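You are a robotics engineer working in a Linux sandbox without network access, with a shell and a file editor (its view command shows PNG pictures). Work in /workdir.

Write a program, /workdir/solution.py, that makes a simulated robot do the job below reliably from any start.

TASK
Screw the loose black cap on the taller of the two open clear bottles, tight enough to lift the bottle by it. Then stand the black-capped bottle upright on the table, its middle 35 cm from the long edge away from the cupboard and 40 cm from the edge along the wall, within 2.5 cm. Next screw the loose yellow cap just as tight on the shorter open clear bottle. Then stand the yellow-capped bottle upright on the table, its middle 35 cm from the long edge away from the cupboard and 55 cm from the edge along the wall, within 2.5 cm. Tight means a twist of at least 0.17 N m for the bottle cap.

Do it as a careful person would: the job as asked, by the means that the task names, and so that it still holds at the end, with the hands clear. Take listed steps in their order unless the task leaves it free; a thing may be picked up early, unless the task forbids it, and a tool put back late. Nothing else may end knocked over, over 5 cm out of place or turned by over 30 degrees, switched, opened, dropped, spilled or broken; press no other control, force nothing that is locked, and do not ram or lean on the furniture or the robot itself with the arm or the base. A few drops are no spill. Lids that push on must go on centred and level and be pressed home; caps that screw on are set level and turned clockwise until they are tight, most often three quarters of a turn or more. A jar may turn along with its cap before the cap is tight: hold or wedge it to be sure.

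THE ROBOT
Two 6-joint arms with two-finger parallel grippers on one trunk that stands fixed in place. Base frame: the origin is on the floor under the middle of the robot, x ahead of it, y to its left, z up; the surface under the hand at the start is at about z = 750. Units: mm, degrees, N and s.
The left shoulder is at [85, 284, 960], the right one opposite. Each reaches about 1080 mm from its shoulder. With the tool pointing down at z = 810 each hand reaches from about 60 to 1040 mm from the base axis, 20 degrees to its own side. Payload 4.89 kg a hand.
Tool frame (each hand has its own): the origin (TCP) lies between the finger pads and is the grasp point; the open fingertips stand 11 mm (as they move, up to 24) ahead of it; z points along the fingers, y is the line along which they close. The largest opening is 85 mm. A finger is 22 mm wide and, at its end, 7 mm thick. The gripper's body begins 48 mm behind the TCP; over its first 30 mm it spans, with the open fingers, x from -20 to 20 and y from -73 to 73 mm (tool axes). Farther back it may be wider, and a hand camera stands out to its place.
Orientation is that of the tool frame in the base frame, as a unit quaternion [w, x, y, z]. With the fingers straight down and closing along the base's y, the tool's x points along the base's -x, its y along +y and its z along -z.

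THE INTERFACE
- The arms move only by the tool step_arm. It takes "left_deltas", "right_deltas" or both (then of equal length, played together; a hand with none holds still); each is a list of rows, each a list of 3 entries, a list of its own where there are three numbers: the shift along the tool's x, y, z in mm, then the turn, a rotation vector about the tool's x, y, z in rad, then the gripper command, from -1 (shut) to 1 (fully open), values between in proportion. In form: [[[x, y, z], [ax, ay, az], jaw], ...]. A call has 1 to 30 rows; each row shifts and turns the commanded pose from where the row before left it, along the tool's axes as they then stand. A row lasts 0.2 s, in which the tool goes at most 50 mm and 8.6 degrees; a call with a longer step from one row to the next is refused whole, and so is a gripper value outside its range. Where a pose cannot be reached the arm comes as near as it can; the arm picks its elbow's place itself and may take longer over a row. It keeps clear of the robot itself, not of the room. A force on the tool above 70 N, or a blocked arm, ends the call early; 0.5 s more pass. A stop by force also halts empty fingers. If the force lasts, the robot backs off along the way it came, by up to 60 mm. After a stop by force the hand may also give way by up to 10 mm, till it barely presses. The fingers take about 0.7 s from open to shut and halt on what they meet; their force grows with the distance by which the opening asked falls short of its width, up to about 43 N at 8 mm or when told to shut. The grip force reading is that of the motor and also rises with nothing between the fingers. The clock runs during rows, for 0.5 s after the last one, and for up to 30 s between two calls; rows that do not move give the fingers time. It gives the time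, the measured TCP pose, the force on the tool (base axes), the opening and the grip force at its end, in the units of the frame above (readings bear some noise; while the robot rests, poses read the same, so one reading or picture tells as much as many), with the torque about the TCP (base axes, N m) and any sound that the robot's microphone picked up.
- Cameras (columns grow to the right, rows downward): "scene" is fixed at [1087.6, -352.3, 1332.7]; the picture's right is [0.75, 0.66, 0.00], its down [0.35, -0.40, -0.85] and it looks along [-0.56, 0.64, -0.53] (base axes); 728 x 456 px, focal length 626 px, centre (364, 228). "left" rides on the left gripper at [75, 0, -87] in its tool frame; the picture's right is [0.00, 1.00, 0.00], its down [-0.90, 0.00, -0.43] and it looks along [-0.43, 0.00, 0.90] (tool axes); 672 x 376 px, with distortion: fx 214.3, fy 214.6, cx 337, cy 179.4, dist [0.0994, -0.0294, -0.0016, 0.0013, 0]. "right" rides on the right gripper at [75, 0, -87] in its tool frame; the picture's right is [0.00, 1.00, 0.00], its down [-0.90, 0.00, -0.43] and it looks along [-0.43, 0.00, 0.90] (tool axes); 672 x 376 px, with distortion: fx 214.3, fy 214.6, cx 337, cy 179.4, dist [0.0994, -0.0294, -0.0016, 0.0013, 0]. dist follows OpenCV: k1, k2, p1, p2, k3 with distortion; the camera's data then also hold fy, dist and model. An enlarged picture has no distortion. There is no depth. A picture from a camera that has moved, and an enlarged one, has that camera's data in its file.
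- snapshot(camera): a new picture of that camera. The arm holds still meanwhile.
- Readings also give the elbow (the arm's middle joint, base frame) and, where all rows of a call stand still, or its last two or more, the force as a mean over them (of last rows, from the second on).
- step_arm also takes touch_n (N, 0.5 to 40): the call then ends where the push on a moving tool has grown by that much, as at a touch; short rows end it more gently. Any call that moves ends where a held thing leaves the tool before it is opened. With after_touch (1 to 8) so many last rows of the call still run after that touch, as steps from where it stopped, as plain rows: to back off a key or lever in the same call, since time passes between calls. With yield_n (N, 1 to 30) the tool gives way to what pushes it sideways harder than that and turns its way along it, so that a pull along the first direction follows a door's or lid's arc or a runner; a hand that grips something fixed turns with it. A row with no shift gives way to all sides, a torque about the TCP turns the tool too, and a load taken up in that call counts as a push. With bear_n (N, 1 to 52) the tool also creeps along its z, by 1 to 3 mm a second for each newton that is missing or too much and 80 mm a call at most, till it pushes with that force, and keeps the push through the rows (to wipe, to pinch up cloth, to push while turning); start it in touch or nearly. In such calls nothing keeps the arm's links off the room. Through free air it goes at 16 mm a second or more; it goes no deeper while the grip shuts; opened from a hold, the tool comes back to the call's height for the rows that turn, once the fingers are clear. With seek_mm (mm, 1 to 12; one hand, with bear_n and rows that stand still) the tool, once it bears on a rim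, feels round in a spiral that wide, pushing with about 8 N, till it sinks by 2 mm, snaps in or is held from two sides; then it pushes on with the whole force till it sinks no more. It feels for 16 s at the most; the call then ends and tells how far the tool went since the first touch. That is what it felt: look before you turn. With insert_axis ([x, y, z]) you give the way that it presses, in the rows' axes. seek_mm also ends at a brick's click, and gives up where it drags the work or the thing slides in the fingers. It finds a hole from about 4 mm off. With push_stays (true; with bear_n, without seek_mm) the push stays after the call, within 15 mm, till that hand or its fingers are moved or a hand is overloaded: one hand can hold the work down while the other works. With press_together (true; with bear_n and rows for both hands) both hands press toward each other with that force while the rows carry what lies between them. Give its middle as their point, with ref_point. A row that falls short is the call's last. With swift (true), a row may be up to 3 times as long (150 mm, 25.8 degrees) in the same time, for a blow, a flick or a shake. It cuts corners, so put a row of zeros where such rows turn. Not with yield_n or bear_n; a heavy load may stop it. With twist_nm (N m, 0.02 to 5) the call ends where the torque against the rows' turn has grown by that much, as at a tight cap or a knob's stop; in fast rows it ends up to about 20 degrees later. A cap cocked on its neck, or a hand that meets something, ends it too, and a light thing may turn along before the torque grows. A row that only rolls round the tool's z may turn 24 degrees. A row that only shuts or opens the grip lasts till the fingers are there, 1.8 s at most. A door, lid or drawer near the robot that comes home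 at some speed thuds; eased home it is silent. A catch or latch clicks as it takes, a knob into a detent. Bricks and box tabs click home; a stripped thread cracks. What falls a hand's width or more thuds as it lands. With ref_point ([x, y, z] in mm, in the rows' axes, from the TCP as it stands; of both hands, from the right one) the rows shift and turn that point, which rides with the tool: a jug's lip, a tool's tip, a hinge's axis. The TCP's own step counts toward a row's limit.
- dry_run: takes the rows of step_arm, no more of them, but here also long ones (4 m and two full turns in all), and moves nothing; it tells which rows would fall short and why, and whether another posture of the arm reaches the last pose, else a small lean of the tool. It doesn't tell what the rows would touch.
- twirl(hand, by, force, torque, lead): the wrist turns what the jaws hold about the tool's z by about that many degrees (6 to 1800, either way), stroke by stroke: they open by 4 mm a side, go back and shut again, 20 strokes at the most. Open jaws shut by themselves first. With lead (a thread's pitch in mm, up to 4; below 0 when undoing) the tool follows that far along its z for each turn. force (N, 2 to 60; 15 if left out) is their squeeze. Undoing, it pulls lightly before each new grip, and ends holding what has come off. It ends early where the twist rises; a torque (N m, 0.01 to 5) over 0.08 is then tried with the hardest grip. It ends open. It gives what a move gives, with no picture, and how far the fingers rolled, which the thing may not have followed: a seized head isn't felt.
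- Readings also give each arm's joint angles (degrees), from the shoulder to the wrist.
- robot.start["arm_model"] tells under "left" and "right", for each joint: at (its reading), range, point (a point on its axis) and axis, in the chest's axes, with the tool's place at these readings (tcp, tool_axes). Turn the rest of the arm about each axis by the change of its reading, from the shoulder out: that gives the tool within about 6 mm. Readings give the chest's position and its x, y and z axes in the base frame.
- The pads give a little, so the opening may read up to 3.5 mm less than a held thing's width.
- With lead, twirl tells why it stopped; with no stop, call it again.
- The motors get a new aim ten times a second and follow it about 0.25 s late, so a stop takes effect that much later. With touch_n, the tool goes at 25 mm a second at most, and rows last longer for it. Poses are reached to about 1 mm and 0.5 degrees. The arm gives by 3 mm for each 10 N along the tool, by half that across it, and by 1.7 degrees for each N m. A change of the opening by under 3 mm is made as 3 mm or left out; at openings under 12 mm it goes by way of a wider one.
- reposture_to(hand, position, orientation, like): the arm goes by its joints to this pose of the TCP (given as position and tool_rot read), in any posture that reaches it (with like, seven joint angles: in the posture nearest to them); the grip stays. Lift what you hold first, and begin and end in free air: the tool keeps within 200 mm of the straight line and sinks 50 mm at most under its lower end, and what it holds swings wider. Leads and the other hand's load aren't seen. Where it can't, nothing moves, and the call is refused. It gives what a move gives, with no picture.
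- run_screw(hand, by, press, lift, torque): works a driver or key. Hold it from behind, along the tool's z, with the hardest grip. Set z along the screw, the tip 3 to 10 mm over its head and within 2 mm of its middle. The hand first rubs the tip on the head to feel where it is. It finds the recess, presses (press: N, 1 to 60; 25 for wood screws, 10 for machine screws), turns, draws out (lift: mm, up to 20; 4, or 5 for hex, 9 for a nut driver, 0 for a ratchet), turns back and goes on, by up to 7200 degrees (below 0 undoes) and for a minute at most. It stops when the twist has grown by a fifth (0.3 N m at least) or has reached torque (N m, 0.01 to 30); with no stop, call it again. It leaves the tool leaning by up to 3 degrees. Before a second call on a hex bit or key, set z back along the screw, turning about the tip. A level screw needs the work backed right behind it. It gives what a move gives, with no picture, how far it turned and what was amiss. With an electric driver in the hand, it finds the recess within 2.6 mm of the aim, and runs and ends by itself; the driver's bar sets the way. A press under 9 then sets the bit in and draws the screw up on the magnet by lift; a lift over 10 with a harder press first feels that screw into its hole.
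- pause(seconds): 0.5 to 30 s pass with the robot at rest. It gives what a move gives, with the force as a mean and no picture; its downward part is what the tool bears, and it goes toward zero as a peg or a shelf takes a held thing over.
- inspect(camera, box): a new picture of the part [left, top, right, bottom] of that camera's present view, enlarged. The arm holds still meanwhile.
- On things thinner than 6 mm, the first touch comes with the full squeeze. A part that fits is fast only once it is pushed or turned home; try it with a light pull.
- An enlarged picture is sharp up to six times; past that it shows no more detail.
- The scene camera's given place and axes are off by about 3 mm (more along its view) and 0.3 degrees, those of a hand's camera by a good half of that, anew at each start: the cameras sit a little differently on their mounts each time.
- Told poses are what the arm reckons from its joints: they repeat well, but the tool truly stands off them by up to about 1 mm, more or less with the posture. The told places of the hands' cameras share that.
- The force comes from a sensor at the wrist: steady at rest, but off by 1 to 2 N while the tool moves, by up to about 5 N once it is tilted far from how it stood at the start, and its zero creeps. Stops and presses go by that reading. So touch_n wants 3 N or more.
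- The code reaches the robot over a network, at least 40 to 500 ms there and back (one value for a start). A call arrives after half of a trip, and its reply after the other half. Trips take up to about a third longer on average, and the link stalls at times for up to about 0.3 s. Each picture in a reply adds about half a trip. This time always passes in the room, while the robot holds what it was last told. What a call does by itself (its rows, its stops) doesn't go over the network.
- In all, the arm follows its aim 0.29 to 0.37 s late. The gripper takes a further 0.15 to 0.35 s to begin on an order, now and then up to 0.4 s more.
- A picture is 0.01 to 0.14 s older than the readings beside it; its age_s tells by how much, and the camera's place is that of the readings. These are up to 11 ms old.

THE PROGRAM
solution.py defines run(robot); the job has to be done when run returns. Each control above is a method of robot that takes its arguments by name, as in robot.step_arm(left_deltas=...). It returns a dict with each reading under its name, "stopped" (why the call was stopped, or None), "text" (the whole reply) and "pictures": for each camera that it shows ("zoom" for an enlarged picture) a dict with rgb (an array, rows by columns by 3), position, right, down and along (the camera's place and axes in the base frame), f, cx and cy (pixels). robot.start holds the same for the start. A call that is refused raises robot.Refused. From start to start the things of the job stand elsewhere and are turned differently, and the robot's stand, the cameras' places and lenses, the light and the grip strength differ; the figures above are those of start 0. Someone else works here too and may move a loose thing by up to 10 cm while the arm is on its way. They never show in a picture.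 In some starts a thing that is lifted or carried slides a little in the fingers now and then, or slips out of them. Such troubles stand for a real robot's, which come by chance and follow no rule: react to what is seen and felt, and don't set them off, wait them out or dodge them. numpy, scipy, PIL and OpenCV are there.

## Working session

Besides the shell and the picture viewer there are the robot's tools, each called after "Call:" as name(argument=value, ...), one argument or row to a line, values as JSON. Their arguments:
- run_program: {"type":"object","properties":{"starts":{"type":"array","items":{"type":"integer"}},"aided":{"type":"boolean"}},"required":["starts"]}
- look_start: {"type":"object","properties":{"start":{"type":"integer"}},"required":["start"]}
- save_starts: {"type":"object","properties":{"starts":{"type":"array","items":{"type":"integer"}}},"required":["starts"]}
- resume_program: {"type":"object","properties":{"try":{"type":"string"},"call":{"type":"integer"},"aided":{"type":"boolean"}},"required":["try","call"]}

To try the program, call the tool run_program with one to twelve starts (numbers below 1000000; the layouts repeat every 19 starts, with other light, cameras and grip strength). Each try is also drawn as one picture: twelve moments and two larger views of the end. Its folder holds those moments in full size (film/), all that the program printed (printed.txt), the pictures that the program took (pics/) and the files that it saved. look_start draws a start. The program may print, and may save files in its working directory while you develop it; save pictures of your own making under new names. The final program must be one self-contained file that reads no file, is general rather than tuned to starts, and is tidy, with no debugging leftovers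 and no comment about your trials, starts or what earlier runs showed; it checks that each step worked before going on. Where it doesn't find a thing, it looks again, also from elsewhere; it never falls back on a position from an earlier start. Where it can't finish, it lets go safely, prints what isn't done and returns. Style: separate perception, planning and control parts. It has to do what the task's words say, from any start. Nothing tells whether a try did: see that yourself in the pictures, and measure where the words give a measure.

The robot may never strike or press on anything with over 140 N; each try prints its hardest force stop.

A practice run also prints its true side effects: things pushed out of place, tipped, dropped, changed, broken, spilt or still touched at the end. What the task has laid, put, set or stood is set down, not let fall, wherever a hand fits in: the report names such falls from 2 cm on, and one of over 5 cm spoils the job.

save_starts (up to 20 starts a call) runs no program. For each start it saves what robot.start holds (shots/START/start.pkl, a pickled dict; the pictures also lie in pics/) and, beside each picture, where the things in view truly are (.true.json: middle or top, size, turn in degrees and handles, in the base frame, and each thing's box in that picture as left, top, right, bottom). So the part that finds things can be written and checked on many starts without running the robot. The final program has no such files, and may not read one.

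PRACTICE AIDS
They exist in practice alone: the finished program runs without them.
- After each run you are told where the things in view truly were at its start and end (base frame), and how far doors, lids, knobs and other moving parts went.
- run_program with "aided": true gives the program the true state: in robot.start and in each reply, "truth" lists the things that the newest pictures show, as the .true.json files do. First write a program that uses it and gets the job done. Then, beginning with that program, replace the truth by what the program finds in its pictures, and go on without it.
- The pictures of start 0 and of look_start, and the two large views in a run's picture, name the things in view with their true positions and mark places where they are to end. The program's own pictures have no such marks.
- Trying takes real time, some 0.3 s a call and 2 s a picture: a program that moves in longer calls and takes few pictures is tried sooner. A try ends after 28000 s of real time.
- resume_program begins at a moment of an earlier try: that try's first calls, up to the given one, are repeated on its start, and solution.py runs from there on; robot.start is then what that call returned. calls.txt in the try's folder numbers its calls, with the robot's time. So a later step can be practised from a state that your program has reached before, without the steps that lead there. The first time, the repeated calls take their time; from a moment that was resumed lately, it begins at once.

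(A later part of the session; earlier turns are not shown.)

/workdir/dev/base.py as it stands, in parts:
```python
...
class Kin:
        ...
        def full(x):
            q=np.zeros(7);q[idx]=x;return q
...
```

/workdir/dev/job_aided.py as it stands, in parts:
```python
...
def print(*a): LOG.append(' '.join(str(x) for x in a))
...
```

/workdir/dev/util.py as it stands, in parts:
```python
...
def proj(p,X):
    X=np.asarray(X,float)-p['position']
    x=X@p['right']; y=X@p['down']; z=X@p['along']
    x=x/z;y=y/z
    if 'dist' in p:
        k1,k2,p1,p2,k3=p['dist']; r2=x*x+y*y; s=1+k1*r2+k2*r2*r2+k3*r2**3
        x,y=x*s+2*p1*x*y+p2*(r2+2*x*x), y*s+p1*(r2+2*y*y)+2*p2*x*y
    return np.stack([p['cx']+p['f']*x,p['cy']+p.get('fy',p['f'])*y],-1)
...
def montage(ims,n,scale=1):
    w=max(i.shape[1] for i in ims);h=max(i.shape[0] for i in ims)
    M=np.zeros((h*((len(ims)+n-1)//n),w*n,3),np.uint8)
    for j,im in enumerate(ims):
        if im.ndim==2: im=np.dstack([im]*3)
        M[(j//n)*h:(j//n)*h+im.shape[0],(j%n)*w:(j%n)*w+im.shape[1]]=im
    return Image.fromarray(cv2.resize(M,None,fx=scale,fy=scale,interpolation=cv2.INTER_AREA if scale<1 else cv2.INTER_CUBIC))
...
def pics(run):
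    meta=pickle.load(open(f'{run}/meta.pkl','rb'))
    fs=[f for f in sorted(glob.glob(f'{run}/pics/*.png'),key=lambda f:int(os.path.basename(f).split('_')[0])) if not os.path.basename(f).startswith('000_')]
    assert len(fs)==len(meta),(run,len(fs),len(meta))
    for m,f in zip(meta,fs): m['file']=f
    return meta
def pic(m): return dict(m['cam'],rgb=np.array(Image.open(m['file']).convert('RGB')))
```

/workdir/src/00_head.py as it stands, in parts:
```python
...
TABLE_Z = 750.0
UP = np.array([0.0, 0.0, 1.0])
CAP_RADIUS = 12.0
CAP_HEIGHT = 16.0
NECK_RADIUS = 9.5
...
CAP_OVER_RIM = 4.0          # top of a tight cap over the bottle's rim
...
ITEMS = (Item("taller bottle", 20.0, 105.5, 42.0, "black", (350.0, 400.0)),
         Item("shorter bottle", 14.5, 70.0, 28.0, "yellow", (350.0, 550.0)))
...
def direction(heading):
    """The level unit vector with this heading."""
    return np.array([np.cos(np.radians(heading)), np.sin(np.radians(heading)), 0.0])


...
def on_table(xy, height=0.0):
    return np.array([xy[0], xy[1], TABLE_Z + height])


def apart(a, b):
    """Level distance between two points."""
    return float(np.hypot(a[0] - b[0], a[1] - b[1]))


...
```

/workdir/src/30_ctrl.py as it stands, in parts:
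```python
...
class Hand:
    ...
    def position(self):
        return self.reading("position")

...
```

View /workdir/dev/a.png

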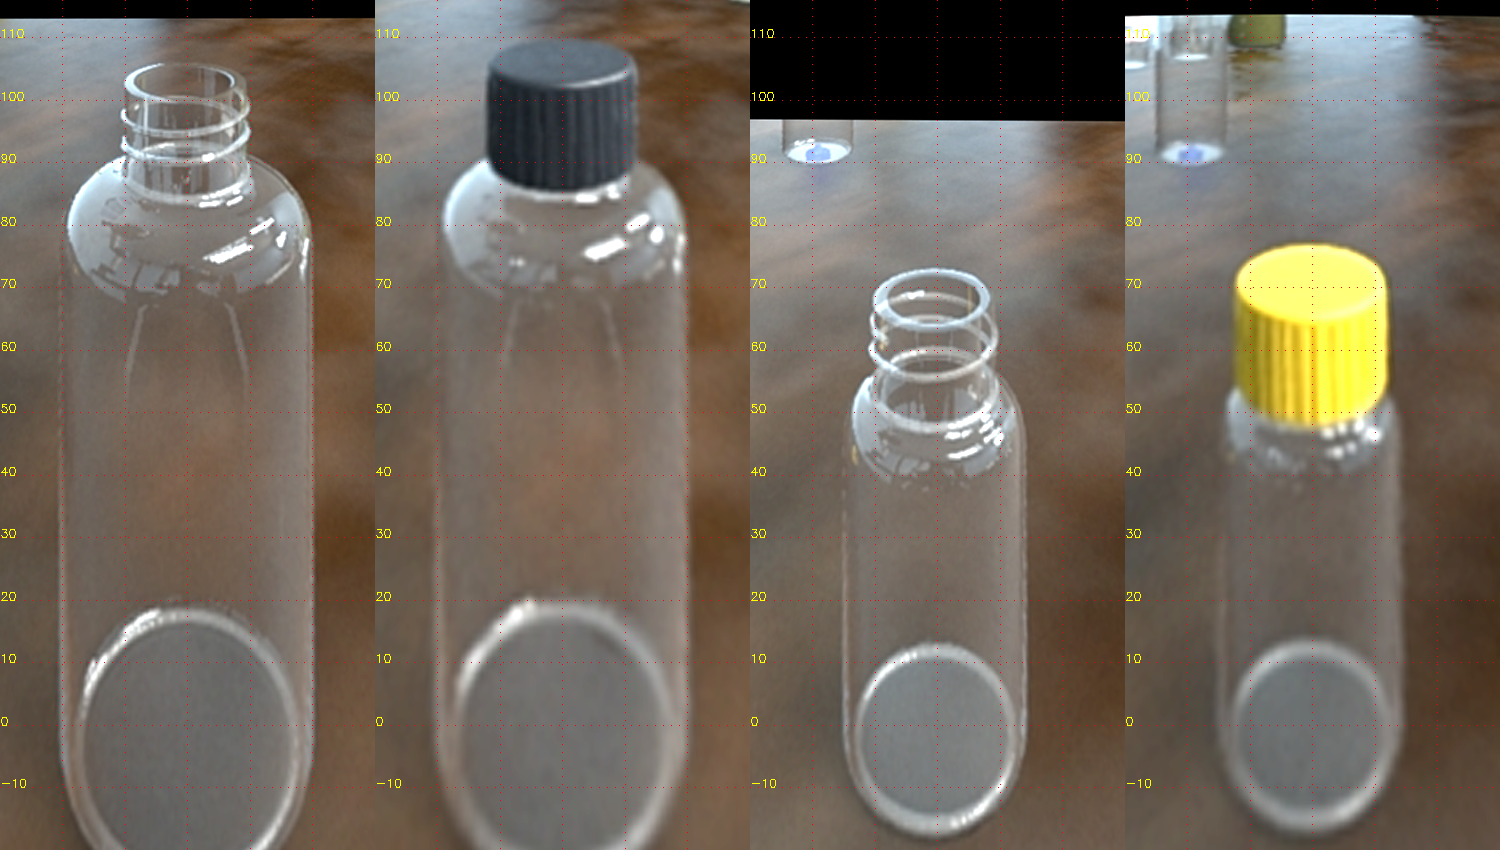

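```bash
cd /workdir/src
cat > 05_match.py <<'EOF'
# --------------------------------------------------------------------------------------
# Perception
# --------------------------------------------------------------------------------------

class View:
    """A picture without distortion, with its camera."""

    def __init__(self, picture, correction=np.zeros(3)):
        self.axes = np.array([picture["right"], picture["down"], picture["along"]], float).T
        self.position = np.array(picture["position"], float) + self.axes @ correction
        self.focal = np.array([picture["f"], picture.get("fy", picture["f"])], float)
        self.centre = np.array([picture["cx"], picture["cy"]], float) - 0.5
        self.rgb = np.asarray(picture["rgb"], np.float32)
        if "dist" in picture:
            matrix = np.array([[self.focal[0], 0, self.centre[0]], [0, self.focal[1], self.centre[1]], [0, 0, 1]])
            self.rgb = cv2.undistort(self.rgb, matrix, np.array(picture["dist"], float))
        self.fields = {}

    def project(self, points):
        """Pixel columns and rows; far outside the picture for points behind the camera."""
        local = (points - self.position.astype(points.dtype)) @ self.axes.astype(points.dtype)
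        depth = np.maximum(local[..., 2:], 1e-3)
        return local[..., :2] / depth * self.focal.astype(points.dtype) + self.centre.astype(points.dtype)

    def shows(self, points):
        pixels = self.project(points)
        return ((pixels >= 0) & (pixels <= np.array(self.rgb.shape[1::-1]) - 1)).all(-1)

    def sample(self, image, points):
        """Values of an image at a 2-D array of points; 0 outside the picture."""
        return cv2.remap(image, self.project(points).clip(-9, 9999).astype(np.float32), None, cv2.INTER_LINEAR)

    def pixels_per_mm(self, point):
        return self.focal[0] / max((point - self.position) @ self.axes[:, 2], 50.0)

    def field(self, kind, blur):
        """Where "lines" (bright and thin) or "edges" run, as vectors of twice the normal's angle.

        Their length is near 1 on a contour, whatever its contrast, and near 0 in the grain.
        """
        if (kind, blur) not in self.fields:
            smooth = cv2.GaussianBlur(np.log(self.rgb + 20), None, blur)
            if kind == "lines":
                pale = smooth @ np.float32([0.15, 0.35, 0.5])
                xx, yy, xy = (cv2.Sobel(pale, -1, *order, ksize=3) / 4 for order in ((2, 0), (0, 2), (1, 1)))
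                vectors = np.dstack([yy - xx, -2 * xy]) * (xx + yy < 0)[..., None]
                strength = np.linalg.norm(vectors, axis=2)
            else:
                tinted = np.dstack([smooth, 2 * (smooth[..., 0] - smooth[..., 2])])
                x, y = (cv2.Sobel(tinted, -1, *order, ksize=3) / 8 for order in ((1, 0), (0, 1)))
                vectors = np.dstack([(x * x - y * y).sum(2), (2 * x * y).sum(2)])
                strength = np.sqrt(np.linalg.norm(vectors, axis=2))
                vectors /= strength[..., None] + 1e-9
            grain = np.percentile(strength[strength > 0], 50)
            crest = cv2.dilate(strength, np.ones((2 * int(1.5 * blur + 0.5) + 1,) * 2, np.uint8))
            self.fields[kind, blur] = (vectors / np.hypot(crest, 3 * grain)[..., None]).astype(np.float32)
        return self.fields[kind, blur]


def ring(radius, height, count=24):
    """A circle round the axis, as a function of the camera's distance from the axis and height."""
    angles = (np.arange(count, dtype=np.float32) + 0.5) * 2 * np.pi / count

    def contour(away, up):
        cos, sin = np.cos(angles) + 0 * away, np.sin(angles) + 0 * away
        points = radius * cos, radius * sin, height + 0 * cos
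        normals = cos * (up - height), sin * (up - height), radius - away * cos
        return points, normals, np.ones_like(cos)
    return contour


def flanks(radii, heights):
    """The two outlines of a round body with this profile."""
    slope = np.tile(np.gradient(radii, heights), 2).astype(np.float32)
    radius, height = np.tile(radii, 2).astype(np.float32), np.tile(heights, 2).astype(np.float32)
    side = np.repeat(np.float32([-1, 1]), len(radii))

    def contour(away, up):
        cos = (radius + slope * (up - height)) / away
        sin = side * np.sqrt(np.maximum(1 - cos ** 2, 0))
        return (radius * cos, radius * sin, height + 0 * cos), (cos, sin, -slope + 0 * cos), np.abs(cos) < 1
    return contour


def end_outline(radius, height, facing):
    """The part of a solid cylinder's end (facing +1 or -1 along the axis) that outlines it."""
    circle = ring(radius, height)

    def contour(away, up):
        points, normals, _ = circle(away, up)
        return points, normals, (away * points[0] > radius ** 2) != (facing * (up - height) > 0)
    return contour


def cap_shape(height=0.0):
    """Contours of a cap with its open end at this height: (kind of field, contour) pairs."""
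    return [("edges", end_outline(CAP_RADIUS, height + 0.2, -1)),
            ("edges", end_outline(CAP_RADIUS - 0.3, height + CAP_HEIGHT - 0.3, 1)),
            ("edges", flanks(np.full(4, CAP_RADIUS), height + np.linspace(2, CAP_HEIGHT - 2, 4)))]


def rim_shape(item):
    return [("lines", ring(8.6, item.height, 32))]


def bottle_shape(item, capped):
    wall = item.radius - 0.5
    shoulder = item.height - 21 - 0.3 * item.radius
    bend = np.radians([15, 28, 40, 52])
    heights = np.linspace(5, shoulder, int(shoulder / 5))
    body = [("lines", ring(item.radius - 2.3, 0.6, 32)),
            ("lines", flanks(np.full(len(heights), wall), heights)),
            ("lines", flanks(NECK_RADIUS + (wall - NECK_RADIUS) * np.cos(bend),
                             shoulder + (item.height - 17 - shoulder) * np.sin(bend)))]
    if capped:
        return body + cap_shape(item.height + CAP_OVER_RIM - CAP_HEIGHT)
    return body + [("lines", ring(8.6, item.height, 20))]


def agreement(view, shape, feet, axes=UP, grain=0.5):
    """How well the picture shows a round shape at each pose, from about 0 to 1.

    A pose is the foot of the shape's axis and its direction. Contours finer than `grain` (mm) blur.
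    """
    feet = np.atleast_2d(feet).astype(np.float32)
    axes = np.broadcast_to(axes, feet.shape).astype(np.float32)
    blur = max(0.9, round(2 * grain * view.pixels_per_mm(np.median(feet, axis=0))) / 2)
    scores = []
    for first in range(0, len(feet), 4000):
        foot, axis = feet[first:first + 4000], axes[first:first + 4000]
        sight = view.position.astype(np.float32) - foot
        up = (sight * axis).sum(1, keepdims=True)
        toward = sight - up * axis + 1e-3
        away = np.linalg.norm(toward, axis=1, keepdims=True)
        frame = np.stack([toward / away, np.cross(axis, toward / away), axis], axis=1)
        total = count = 0
        for kind, contour in shape:
            points, normals, used = contour(away, up)
            seen = view.sample(view.field(kind, blur), foot[:, None] + np.stack(points, -1) @ frame)
            x, y = np.moveaxis(np.stack(normals, -1) @ (frame @ view.axes[:, :2].astype(np.float32)), -1, 0)
            fit = (seen[..., 0] * (x * x - y * y) + seen[..., 1] * 2 * x * y) / (x * x + y * y + 1e-9)
            total, count = total + (fit * used).sum(1), count + used.sum(1)
        scores.append(total / count)
    return np.concatenate(scores)


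def lattice(reaches, counts):
    """All combinations of evenly spread offsets, one row each."""
    spans = [np.linspace(-reach, reach, count) for reach, count in zip(reaches, counts)]
    return np.stack(np.meshgrid(*spans, indexing="ij"), -1).reshape(-1, len(spans))


def climb(score, start, steps, rounds=4):
    """Maximises a function of rows of parameters on ever finer lattices."""
    best, steps = np.array(start, float), np.array(steps, float)
    for _ in range(rounds):
        trials = best + lattice(2 * steps, [5] * len(steps))
        scores = score(trials)
        best, steps = trials[scores.argmax()], steps / 2
    return best, float(scores.max())


def standing(xys):
    return np.column_stack([xys[:, :2], np.full(len(xys), TABLE_Z)])


def find_standing(view, shape, guess, reach):
    """The place near a guess where an upright shape fits the picture best, and how well."""
    trials = guess[:2] + lattice([reach] * 2, [int(2 * reach / 1.2) + 1] * 2)
    rough = trials[agreement(view, shape, standing(trials), grain=1.0).argmax()]
    return climb(lambda xys: agreement(view, shape, standing(xys)), rough, [0.6, 0.6])


EOF
cat > ../dev/ld.py <<'EOF'
import sys,time,glob; sys.path.insert(0,'/workdir/dev')
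from util import *
exec(''.join(open(f).read() for f in sorted(glob.glob('/workdir/src/[0-2]*.py'))))
np.set_printoptions(precision=2,suppress=True,linewidth=200)
def tfind(m,name,near=None):
    c=[np.array(t['centre']) for t in m['truth'] if t['name']==name]
    if near is not None: c.sort(key=lambda x:np.linalg.norm(x-near))
    return c[0] if c else None
NAMES=['large travel bottle','small travel bottle']
def draw(view,shape,foot,axis=UP,im=None,col=(0,255,0)):
    im=np.ascontiguousarray(np.clip(view.rgb*1.5,0,255).astype(np.uint8)) if im is None else im
    sight=view.position-foot; up=np.array([[sight@axis]]); tw=sight-up[0,0]*axis; away=np.array([[np.linalg.norm(tw)]]); tw=tw/away[0,0]
    fr=np.array([tw,np.cross(axis,tw),axis])
    for kind,c in shape:
        p,n,u=c(away,up); px=view.project(foot+np.stack(p,-1)[0]@fr)[np.asarray(u[0],bool)]
        for a in px:
            if abs(a).max()<5000: cv2.circle(im,(int(round(a[0])),int(round(a[1]))),1,col,-1)
    return im
EOF
cat > ../dev/t_close.py <<'EOF'
from ld import *
ims=[]
for r in sorted(glob.glob('/workdir/runs/00[67]_*')):
    out=[]
    for m in pics(r):
        if m['kind']!='zoom' or m['tag'] not in('bottle','hold','neck','cap','cap low'): continue
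        v=View(pic(m)); tcp=np.array(m['read'][m['camera']+'_position'])
        if m['tag'].startswith('cap'):
            c=tfind(m,'bottle cap',tcp); sh=cap_shape()
        else:
            k=min((0,1),key=lambda k:1e9 if tfind(m,NAMES[k]) is None else apart(tfind(m,NAMES[k]),tcp)); c=tfind(m,NAMES[k])
            cp=tfind(m,'bottle cap',c); capped=cp is not None and apart(cp,c)<5
            sh=rim_shape(ITEMS[k]) if m['tag']=='neck' else bottle_shape(ITEMS[k],capped)
        t0=time.time(); xy,s=find_standing(v,sh,c+[3,-4,0],7 if m['tag']=='neck' else 30)
        A=Rotation.from_quat(np.roll(m['read'][m['camera']+'_tool_rot'],-1)).as_matrix(); y=A[:,1]; x=np.cross(y,-UP); e=on_table(xy)-on_table(c)
        out.append('%s %.1f,%.1f %.2f'%(m['tag'][:5],e@x,e@y,s))
        if r.endswith('start5') and len(ims)<10: ims.append(draw(v,sh,on_table(xy))[:,140:532])
    print(r[-7:],' | '.join(out))
print(time.time()-t0)
montage(ims,5,0.9).save('a.png')
EOF
cd ../dev; python3 t_close.py
```

```text
_start1 hold -1.4,-0.9 0.45 | neck -1.6,-1.2 0.57 | cap -2.0,-1.3 0.84 | cap l -1.4,-1.3 0.87 | bottl -2.0,-1.8 0.61 | hold -1.3,-0.7 0.51 | neck -2.3,-1.0 0.66 | cap -1.7,-1.4 0.91 | cap l -1.6,-1.3 0.92
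_start2 bottl 1.1,1.6 0.51 | hold 1.2,2.8 0.38 | neck -0.4,1.3 0.59 | cap 0.8,1.5 0.73 | cap l 0.0,1.6 0.77 | bottl 0.9,1.2 0.61 | hold -0.2,2.7 0.30 | neck -0.6,1.6 0.64 | cap 0.8,1.3 0.82 | cap l 0.1,1.4 0.80 | bottl -0.5,1.1 0.48
_start0 bottl -0.7,0.6 0.46 | hold -1.2,-0.1 0.41 | neck 4.8,0.5 0.64 | cap -0.7,0.8 0.81 | cap l -0.1,0.6 0.83 | bottl -0.9,0.7 0.56 | hold -1.4,-0.2 0.54 | neck -2.8,0.4 0.64 | cap -0.7,0.8 0.89 | cap l -0.4,0.5 0.86 | bottl -1.3,1.0 0.59
start10 bottl -2.6,1.1 0.54 | hold 2.8,0.2 0.50 | neck -2.7,-0.0 0.51 | cap -2.7,1.4 0.82 | cap l -2.0,1.1 0.85 | bottl -2.4,1.2 0.63
start13 bottl 0.7,-0.4 0.47 | hold -1.6,0.0 0.46 | neck 0.4,-0.1 0.48 | cap 0.5,-0.2 0.81 | cap l 1.6,-0.4 0.77 | bottl 1.1,0.2 0.48
_start3 bottl -0.1,-0.1 0.43 | hold -0.0,-0.2 0.24 | neck 3.4,-0.1 0.54 | cap -0.5,0.0 0.79 | cap l 0.6,-0.2 0.80 | bottl -0.4,-0.1 0.52 | bottl -0.7,-0.1 0.51 | hold 0.2,-0.0 0.28 | neck -0.5,-0.3 0.57 | cap -0.3,-0.0 0.89 | cap l 0.4,-0.6 0.82 | bottl -0.3,-0.5 0.63
_start4 bottl -0.9,-0.2 0.47 | hold 1.2,-0.2 0.35 | neck -1.3,-1.5 0.50 | cap -0.9,-0.2 0.82 | cap l -0.1,-0.1 0.78 | bottl -0.6,-0.4 0.55
_start5 hold 1.4,1.1 0.32 | neck 5.9,1.1 0.64 | cap 0.5,1.6 0.78 | cap l 1.0,0.8 0.73 | bottl 0.7,1.2 0.46 | hold 1.6,0.9 0.39 | neck -1.2,1.2 0.58 | cap 0.4,1.4 0.87 | cap l 0.8,0.7 0.78 | bottl -0.1,1.2 0.50
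_start7 bottl 0.7,0.1 0.35 | hold 2.6,-1.9 0.32 | neck -2.2,-0.6 0.47 | cap -1.3,0.3 0.76 | cap l -2.8,0.3 0.64 | bottl -2.1,0.5 0.53 | hold 1.3,-2.2 0.55 | neck -3.6,-0.4 0.59 | cap -1.2,0.1 0.81 | cap l -2.2,-0.1 0.68 | bottl -1.6,0.4 0.47
_start8 hold 0.5,-1.1 0.44 | neck -0.8,-0.3 0.54 | cap -0.5,0.3 0.83 | cap l 0.2,0.3 0.85 | bottl 0.2,-0.3 0.55 | bottl -1.0,0.2 0.52 | hold 1.8,-1.1 0.53 | neck -0.7,0.4 0.65 | cap -0.5,0.2 0.91 | cap l 0.1,0.1 0.89 | bottl -1.0,-0.5 0.54
0.11955595016479492
```

View /workdir/dev/a.png

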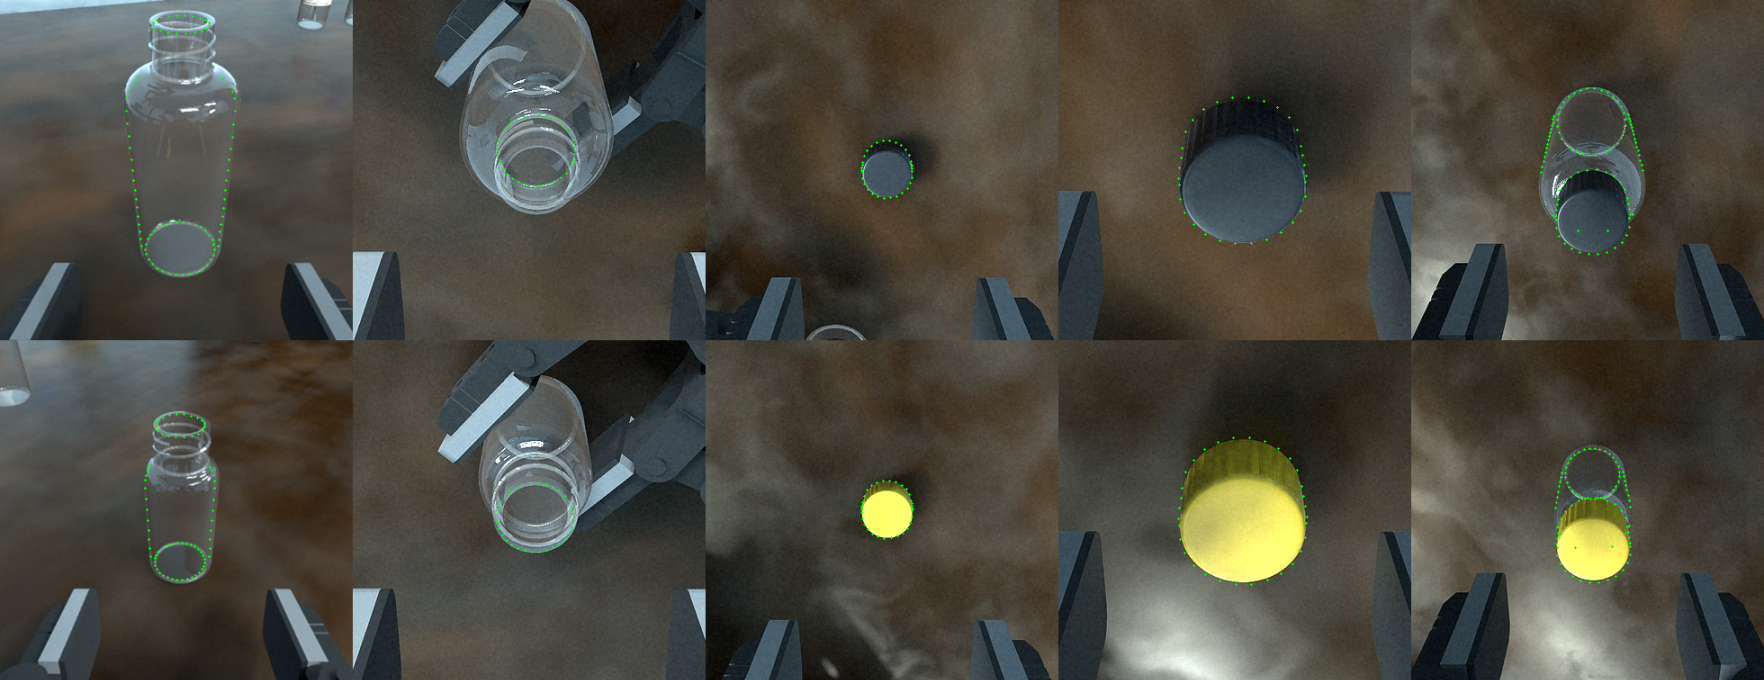

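```bash
cd /workdir && ls -la . src dev runs && cat src/00_head.py src/05_match.py
```

```text
.:
total 60
drwxr-xr-x  8 agent agent  4096 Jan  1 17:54 .
drwxr-xr-x 22 root  root   4096 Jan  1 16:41 ..
drwxr-xr-x  2 agent agent  4096 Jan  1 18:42 dev
drwxr-xr-x  2 agent agent  4096 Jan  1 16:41 pics
drwxr-xr-x 16 agent agent  4096 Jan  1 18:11 runs
drwxr-xr-x 21 agent agent  4096 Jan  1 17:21 shots
-rw-r--r--  1 agent agent 26957 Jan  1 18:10 solution.py
drwxr-xr-x  2 agent agent  4096 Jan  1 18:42 src
drwxr-xr-x  3 agent agent  4096 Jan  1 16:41 start0

dev:
total 20860
drwxr-xr-x 2 agent agent    4096 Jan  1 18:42 .
drwxr-xr-x 8 agent agent    4096 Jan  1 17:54 ..
-rw-r--r-- 1 agent agent 1637445 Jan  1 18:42 a.png
-rw-r--r-- 1 agent agent  325864 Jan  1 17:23 b.png
-rw-r--r-- 1 agent agent    3401 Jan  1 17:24 base.py
-rw-r--r-- 1 agent agent    1494 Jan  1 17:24 e1.py
-rw-r--r-- 1 agent agent     926 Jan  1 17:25 e2.py
-rw-r--r-- 1 agent agent    2110 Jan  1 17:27 e3.py
-rw-r--r-- 1 agent agent    2058 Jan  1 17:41 e4.py
-rw-r--r-- 1 agent agent    9612 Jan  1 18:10 job_aided.py
-rw-r--r-- 1 agent agent    1050 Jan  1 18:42 ld.py
-rw-r--r-- 1 agent agent 3179203 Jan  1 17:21 m_left0.png
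-rw-r--r-- 1 agent agent 2601924 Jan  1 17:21 m_left1.png
-rw-r--r-- 1 agent agent 3083657 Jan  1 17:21 m_right0.png
-rw-r--r-- 1 agent agent 2691304 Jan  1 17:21 m_right1.png
-rw-r--r-- 1 agent agent 4229748 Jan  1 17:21 m_scene0.png
-rw-r--r-- 1 agent agent 3535071 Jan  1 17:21 m_scene1.png
-rw-r--r-- 1 agent agent    1173 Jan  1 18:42 t_close.py
-rw-r--r-- 1 agent agent    1187 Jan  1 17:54 t_plan.py
-rw-r--r-- 1 agent agent    1850 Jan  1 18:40 util.py

runs:
total 64
drwxr-xr-x 16 agent agent 4096 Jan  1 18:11 .
drwxr-xr-x  8 agent agent 4096 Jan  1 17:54 ..
drwxr-xr-x  4 agent agent 4096 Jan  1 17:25 002_start0
drwxr-xr-x  4 agent agent 4096 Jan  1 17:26 003_start0
drwxr-xr-x  4 agent agent 4096 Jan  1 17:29 004_start0
drwxr-xr-x  4 agent agent 4096 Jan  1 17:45 005_start0
drwxr-xr-x  4 agent agent 4096 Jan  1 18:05 006_start1
drwxr-xr-x  4 agent agent 4096 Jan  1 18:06 006_start2
drwxr-xr-x  4 agent agent 4096 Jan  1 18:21 007_start0
drwxr-xr-x  4 agent agent 4096 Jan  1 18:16 007_start10
drwxr-xr-x  4 agent agent 4096 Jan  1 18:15 007_start13
drwxr-xr-x  4 agent agent 4096 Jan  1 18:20 007_start3
drwxr-xr-x  4 agent agent 4096 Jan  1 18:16 007_start4
drwxr-xr-x  4 agent agent 4096 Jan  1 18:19 007_start5
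drwxr-xr-x  4 agent agent 4096 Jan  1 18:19 007_start7
drwxr-xr-x  4 agent agent 4096 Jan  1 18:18 007_start8

src:
total 44
drwxr-xr-x 2 agent agent  4096 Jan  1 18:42 .
drwxr-xr-x 8 agent agent  4096 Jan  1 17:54 ..
-rw-r--r-- 1 agent agent  2133 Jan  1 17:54 00_head.py
-rw-r--r-- 1 agent agent  8448 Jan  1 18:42 05_match.py
-rw-r--r-- 1 agent agent   859 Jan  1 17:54 10_table.py
-rw-r--r-- 1 agent agent 10964 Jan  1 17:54 20_plan.py
-rw-r--r-- 1 agent agent  3389 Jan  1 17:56 30_ctrl.py
"""Screws the black and the yellow cap on two clear bottles and stands them at their places.

The right hand holds a bottle from the side. The left hand works from above: it
carries the bottles, fetches the caps and turns them. Units: mm, degrees, N, N m.
"""
from dataclasses import dataclass, field, replace

import cv2
import numpy as np
from scipy import ndimage, optimize
from scipy.spatial.transform import Rotation

TABLE_Z = 750.0
UP = np.array([0.0, 0.0, 1.0])

CAP_RADIUS = 12.0
CAP_HEIGHT = 16.0
NECK_RADIUS = 9.5
NECK_HEIGHT = 15.0
THREAD_PITCH = 3.2
CAP_OVER_RIM = 4.0          # top of a tight cap over the bottle's rim


@dataclass(frozen=True)
class Item:
    """One bottle, its cap and its place (from the long edge, from the wall's edge)."""
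    name: str
    radius: float
    height: float
    hold_height: float
    colour: str
    place: tuple


ITEMS = (Item("taller bottle", 20.0, 105.5, 42.0, "black", (350.0, 400.0)),
         Item("shorter bottle", 14.5, 70.0, 28.0, "yellow", (350.0, 550.0)))


class Setback(Exception):
    """A step did not work out; the job looks at the table again and plans anew."""


def direction(heading):
    """The level unit vector with this heading."""
    return np.array([np.cos(np.radians(heading)), np.sin(np.radians(heading)), 0.0])


def heading_of(vector):
    return float(np.degrees(np.arctan2(vector[1], vector[0])))


def wrapped(angle):
    return (angle + 180.0) % 360.0 - 180.0


def on_table(xy, height=0.0):
    return np.array([xy[0], xy[1], TABLE_Z + height])


def apart(a, b):
    """Level distance between two points."""
    return float(np.hypot(a[0] - b[0], a[1] - b[1]))


def top_axes(heading, lean=0.0):
    """Tool axes with the fingers down, leaning toward the heading; the camera is behind."""
    ahead = direction(heading)
    z = ahead * np.sin(np.radians(lean)) - UP * np.cos(np.radians(lean))
    y = np.cross(UP, ahead)
    return np.column_stack([np.cross(y, z), y, z])


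def side_axes(heading, dip):
    """Tool axes with the fingers toward the heading, dipping; the camera is on top."""
    return top_axes(heading + 180.0, dip - 90.0)


# --------------------------------------------------------------------------------------
# Perception
# --------------------------------------------------------------------------------------

class View:
    """A picture without distortion, with its camera."""

    def __init__(self, picture, correction=np.zeros(3)):
        self.axes = np.array([picture["right"], picture["down"], picture["along"]], float).T
        self.position = np.array(picture["position"], float) + self.axes @ correction
        self.focal = np.array([picture["f"], picture.get("fy", picture["f"])], float)
        self.centre = np.array([picture["cx"], picture["cy"]], float) - 0.5
        self.rgb = np.asarray(picture["rgb"], np.float32)
        if "dist" in picture:
            matrix = np.array([[self.focal[0], 0, self.centre[0]], [0, self.focal[1], self.centre[1]], [0, 0, 1]])
            self.rgb = cv2.undistort(self.rgb, matrix, np.array(picture["dist"], float))
        self.fields = {}

    def project(self, points):
        """Pixel columns and rows; far outside the picture for points behind the camera."""
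        local = (points - self.position.astype(points.dtype)) @ self.axes.astype(points.dtype)
        depth = np.maximum(local[..., 2:], 1e-3)
        return local[..., :2] / depth * self.focal.astype(points.dtype) + self.centre.astype(points.dtype)

    def shows(self, points):
        pixels = self.project(points)
        return ((pixels >= 0) & (pixels <= np.array(self.rgb.shape[1::-1]) - 1)).all(-1)

    def sample(self, image, points):
        """Values of an image at a 2-D array of points; 0 outside the picture."""
        return cv2.remap(image, self.project(points).clip(-9, 9999).astype(np.float32), None, cv2.INTER_LINEAR)

    def pixels_per_mm(self, point):
        return self.focal[0] / max((point - self.position) @ self.axes[:, 2], 50.0)

    def field(self, kind, blur):
        """Where "lines" (bright and thin) or "edges" run, as vectors of twice the normal's angle.

        Their length is near 1 on a contour, whatever its contrast, and near 0 in the grain.
        """
        if (kind, blur) not in self.fields:
            smooth = cv2.GaussianBlur(np.log(self.rgb + 20), None, blur)
            if kind == "lines":
                pale = smooth @ np.float32([0.15, 0.35, 0.5])
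                xx, yy, xy = (cv2.Sobel(pale, -1, *order, ksize=3) / 4 for order in ((2, 0), (0, 2), (1, 1)))
                vectors = np.dstack([yy - xx, -2 * xy]) * (xx + yy < 0)[..., None]
                strength = np.linalg.norm(vectors, axis=2)
            else:
                tinted = np.dstack([smooth, 2 * (smooth[..., 0] - smooth[..., 2])])
                x, y = (cv2.Sobel(tinted, -1, *order, ksize=3) / 8 for order in ((1, 0), (0, 1)))
                vectors = np.dstack([(x * x - y * y).sum(2), (2 * x * y).sum(2)])
                strength = np.sqrt(np.linalg.norm(vectors, axis=2))
                vectors /= strength[..., None] + 1e-9
            grain = np.percentile(strength[strength > 0], 50)
            crest = cv2.dilate(strength, np.ones((2 * int(1.5 * blur + 0.5) + 1,) * 2, np.uint8))
            self.fields[kind, blur] = (vectors / np.hypot(crest, 3 * grain)[..., None]).astype(np.float32)
        return self.fields[kind, blur]


def ring(radius, height, count=24):
    """A circle round the axis, as a function of the camera's distance from the axis and height."""
    angles = (np.arange(count, dtype=np.float32) + 0.5) * 2 * np.pi / count

    def contour(away, up):
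        cos, sin = np.cos(angles) + 0 * away, np.sin(angles) + 0 * away
        points = radius * cos, radius * sin, height + 0 * cos
        normals = cos * (up - height), sin * (up - height), radius - away * cos
        return points, normals, np.ones_like(cos)
    return contour


def flanks(radii, heights):
    """The two outlines of a round body with this profile."""
    slope = np.tile(np.gradient(radii, heights), 2).astype(np.float32)
    radius, height = np.tile(radii, 2).astype(np.float32), np.tile(heights, 2).astype(np.float32)
    side = np.repeat(np.float32([-1, 1]), len(radii))

    def contour(away, up):
        cos = (radius + slope * (up - height)) / away
        sin = side * np.sqrt(np.maximum(1 - cos ** 2, 0))
        return (radius * cos, radius * sin, height + 0 * cos), (cos, sin, -slope + 0 * cos), np.abs(cos) < 1
    return contour


def end_outline(radius, height, facing):
    """The part of a solid cylinder's end (facing +1 or -1 along the axis) that outlines it."""
    circle = ring(radius, height)

    def contour(away, up):
        points, normals, _ = circle(away, up)
        return points, normals, (away * points[0] > radius ** 2) != (facing * (up - height) > 0)
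    return contour


def cap_shape(height=0.0):
    """Contours of a cap with its open end at this height: (kind of field, contour) pairs."""
    return [("edges", end_outline(CAP_RADIUS, height + 0.2, -1)),
            ("edges", end_outline(CAP_RADIUS - 0.3, height + CAP_HEIGHT - 0.3, 1)),
            ("edges", flanks(np.full(4, CAP_RADIUS), height + np.linspace(2, CAP_HEIGHT - 2, 4)))]


def rim_shape(item):
    return [("lines", ring(8.6, item.height, 32))]


def bottle_shape(item, capped):
    wall = item.radius - 0.5
    shoulder = item.height - 21 - 0.3 * item.radius
    bend = np.radians([15, 28, 40, 52])
    heights = np.linspace(5, shoulder, int(shoulder / 5))
    body = [("lines", ring(item.radius - 2.3, 0.6, 32)),
            ("lines", flanks(np.full(len(heights), wall), heights)),
            ("lines", flanks(NECK_RADIUS + (wall - NECK_RADIUS) * np.cos(bend),
                             shoulder + (item.height - 17 - shoulder) * np.sin(bend)))]
    if capped:
        return body + cap_shape(item.height + CAP_OVER_RIM - CAP_HEIGHT)
    return body + [("lines", ring(8.6, item.height, 20))]


def agreement(view, shape, feet, axes=UP, grain=0.5):
    """How well the picture shows a round shape at each pose, from about 0 to 1.

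    A pose is the foot of the shape's axis and its direction. Contours finer than `grain` (mm) blur.
    """
    feet = np.atleast_2d(feet).astype(np.float32)
    axes = np.broadcast_to(axes, feet.shape).astype(np.float32)
    blur = max(0.9, round(2 * grain * view.pixels_per_mm(np.median(feet, axis=0))) / 2)
    scores = []
    for first in range(0, len(feet), 4000):
        foot, axis = feet[first:first + 4000], axes[first:first + 4000]
        sight = view.position.astype(np.float32) - foot
        up = (sight * axis).sum(1, keepdims=True)
        toward = sight - up * axis + 1e-3
        away = np.linalg.norm(toward, axis=1, keepdims=True)
        frame = np.stack([toward / away, np.cross(axis, toward / away), axis], axis=1)
        total = count = 0
        for kind, contour in shape:
            points, normals, used = contour(away, up)
            seen = view.sample(view.field(kind, blur), foot[:, None] + np.stack(points, -1) @ frame)
            x, y = np.moveaxis(np.stack(normals, -1) @ (frame @ view.axes[:, :2].astype(np.float32)), -1, 0)
            fit = (seen[..., 0] * (x * x - y * y) + seen[..., 1] * 2 * x * y) / (x * x + y * y + 1e-9)
            total, count = total + (fit * used).sum(1), count + used.sum(1)
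        scores.append(total / count)
    return np.concatenate(scores)


def lattice(reaches, counts):
    """All combinations of evenly spread offsets, one row each."""
    spans = [np.linspace(-reach, reach, count) for reach, count in zip(reaches, counts)]
    return np.stack(np.meshgrid(*spans, indexing="ij"), -1).reshape(-1, len(spans))


def climb(score, start, steps, rounds=4):
    """Maximises a function of rows of parameters on ever finer lattices."""
    best, steps = np.array(start, float), np.array(steps, float)
    for _ in range(rounds):
        trials = best + lattice(2 * steps, [5] * len(steps))
        scores = score(trials)
        best, steps = trials[scores.argmax()], steps / 2
    return best, float(scores.max())


def standing(xys):
    return np.column_stack([xys[:, :2], np.full(len(xys), TABLE_Z)])


def find_standing(view, shape, guess, reach):
    """The place near a guess where an upright shape fits the picture best, and how well."""
    trials = guess[:2] + lattice([reach] * 2, [int(2 * reach / 1.2) + 1] * 2)
    rough = trials[agreement(view, shape, standing(trials), grain=1.0).argmax()]
    return climb(lambda xys: agreement(view, shape, standing(xys)), rough, [0.6, 0.6])
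```

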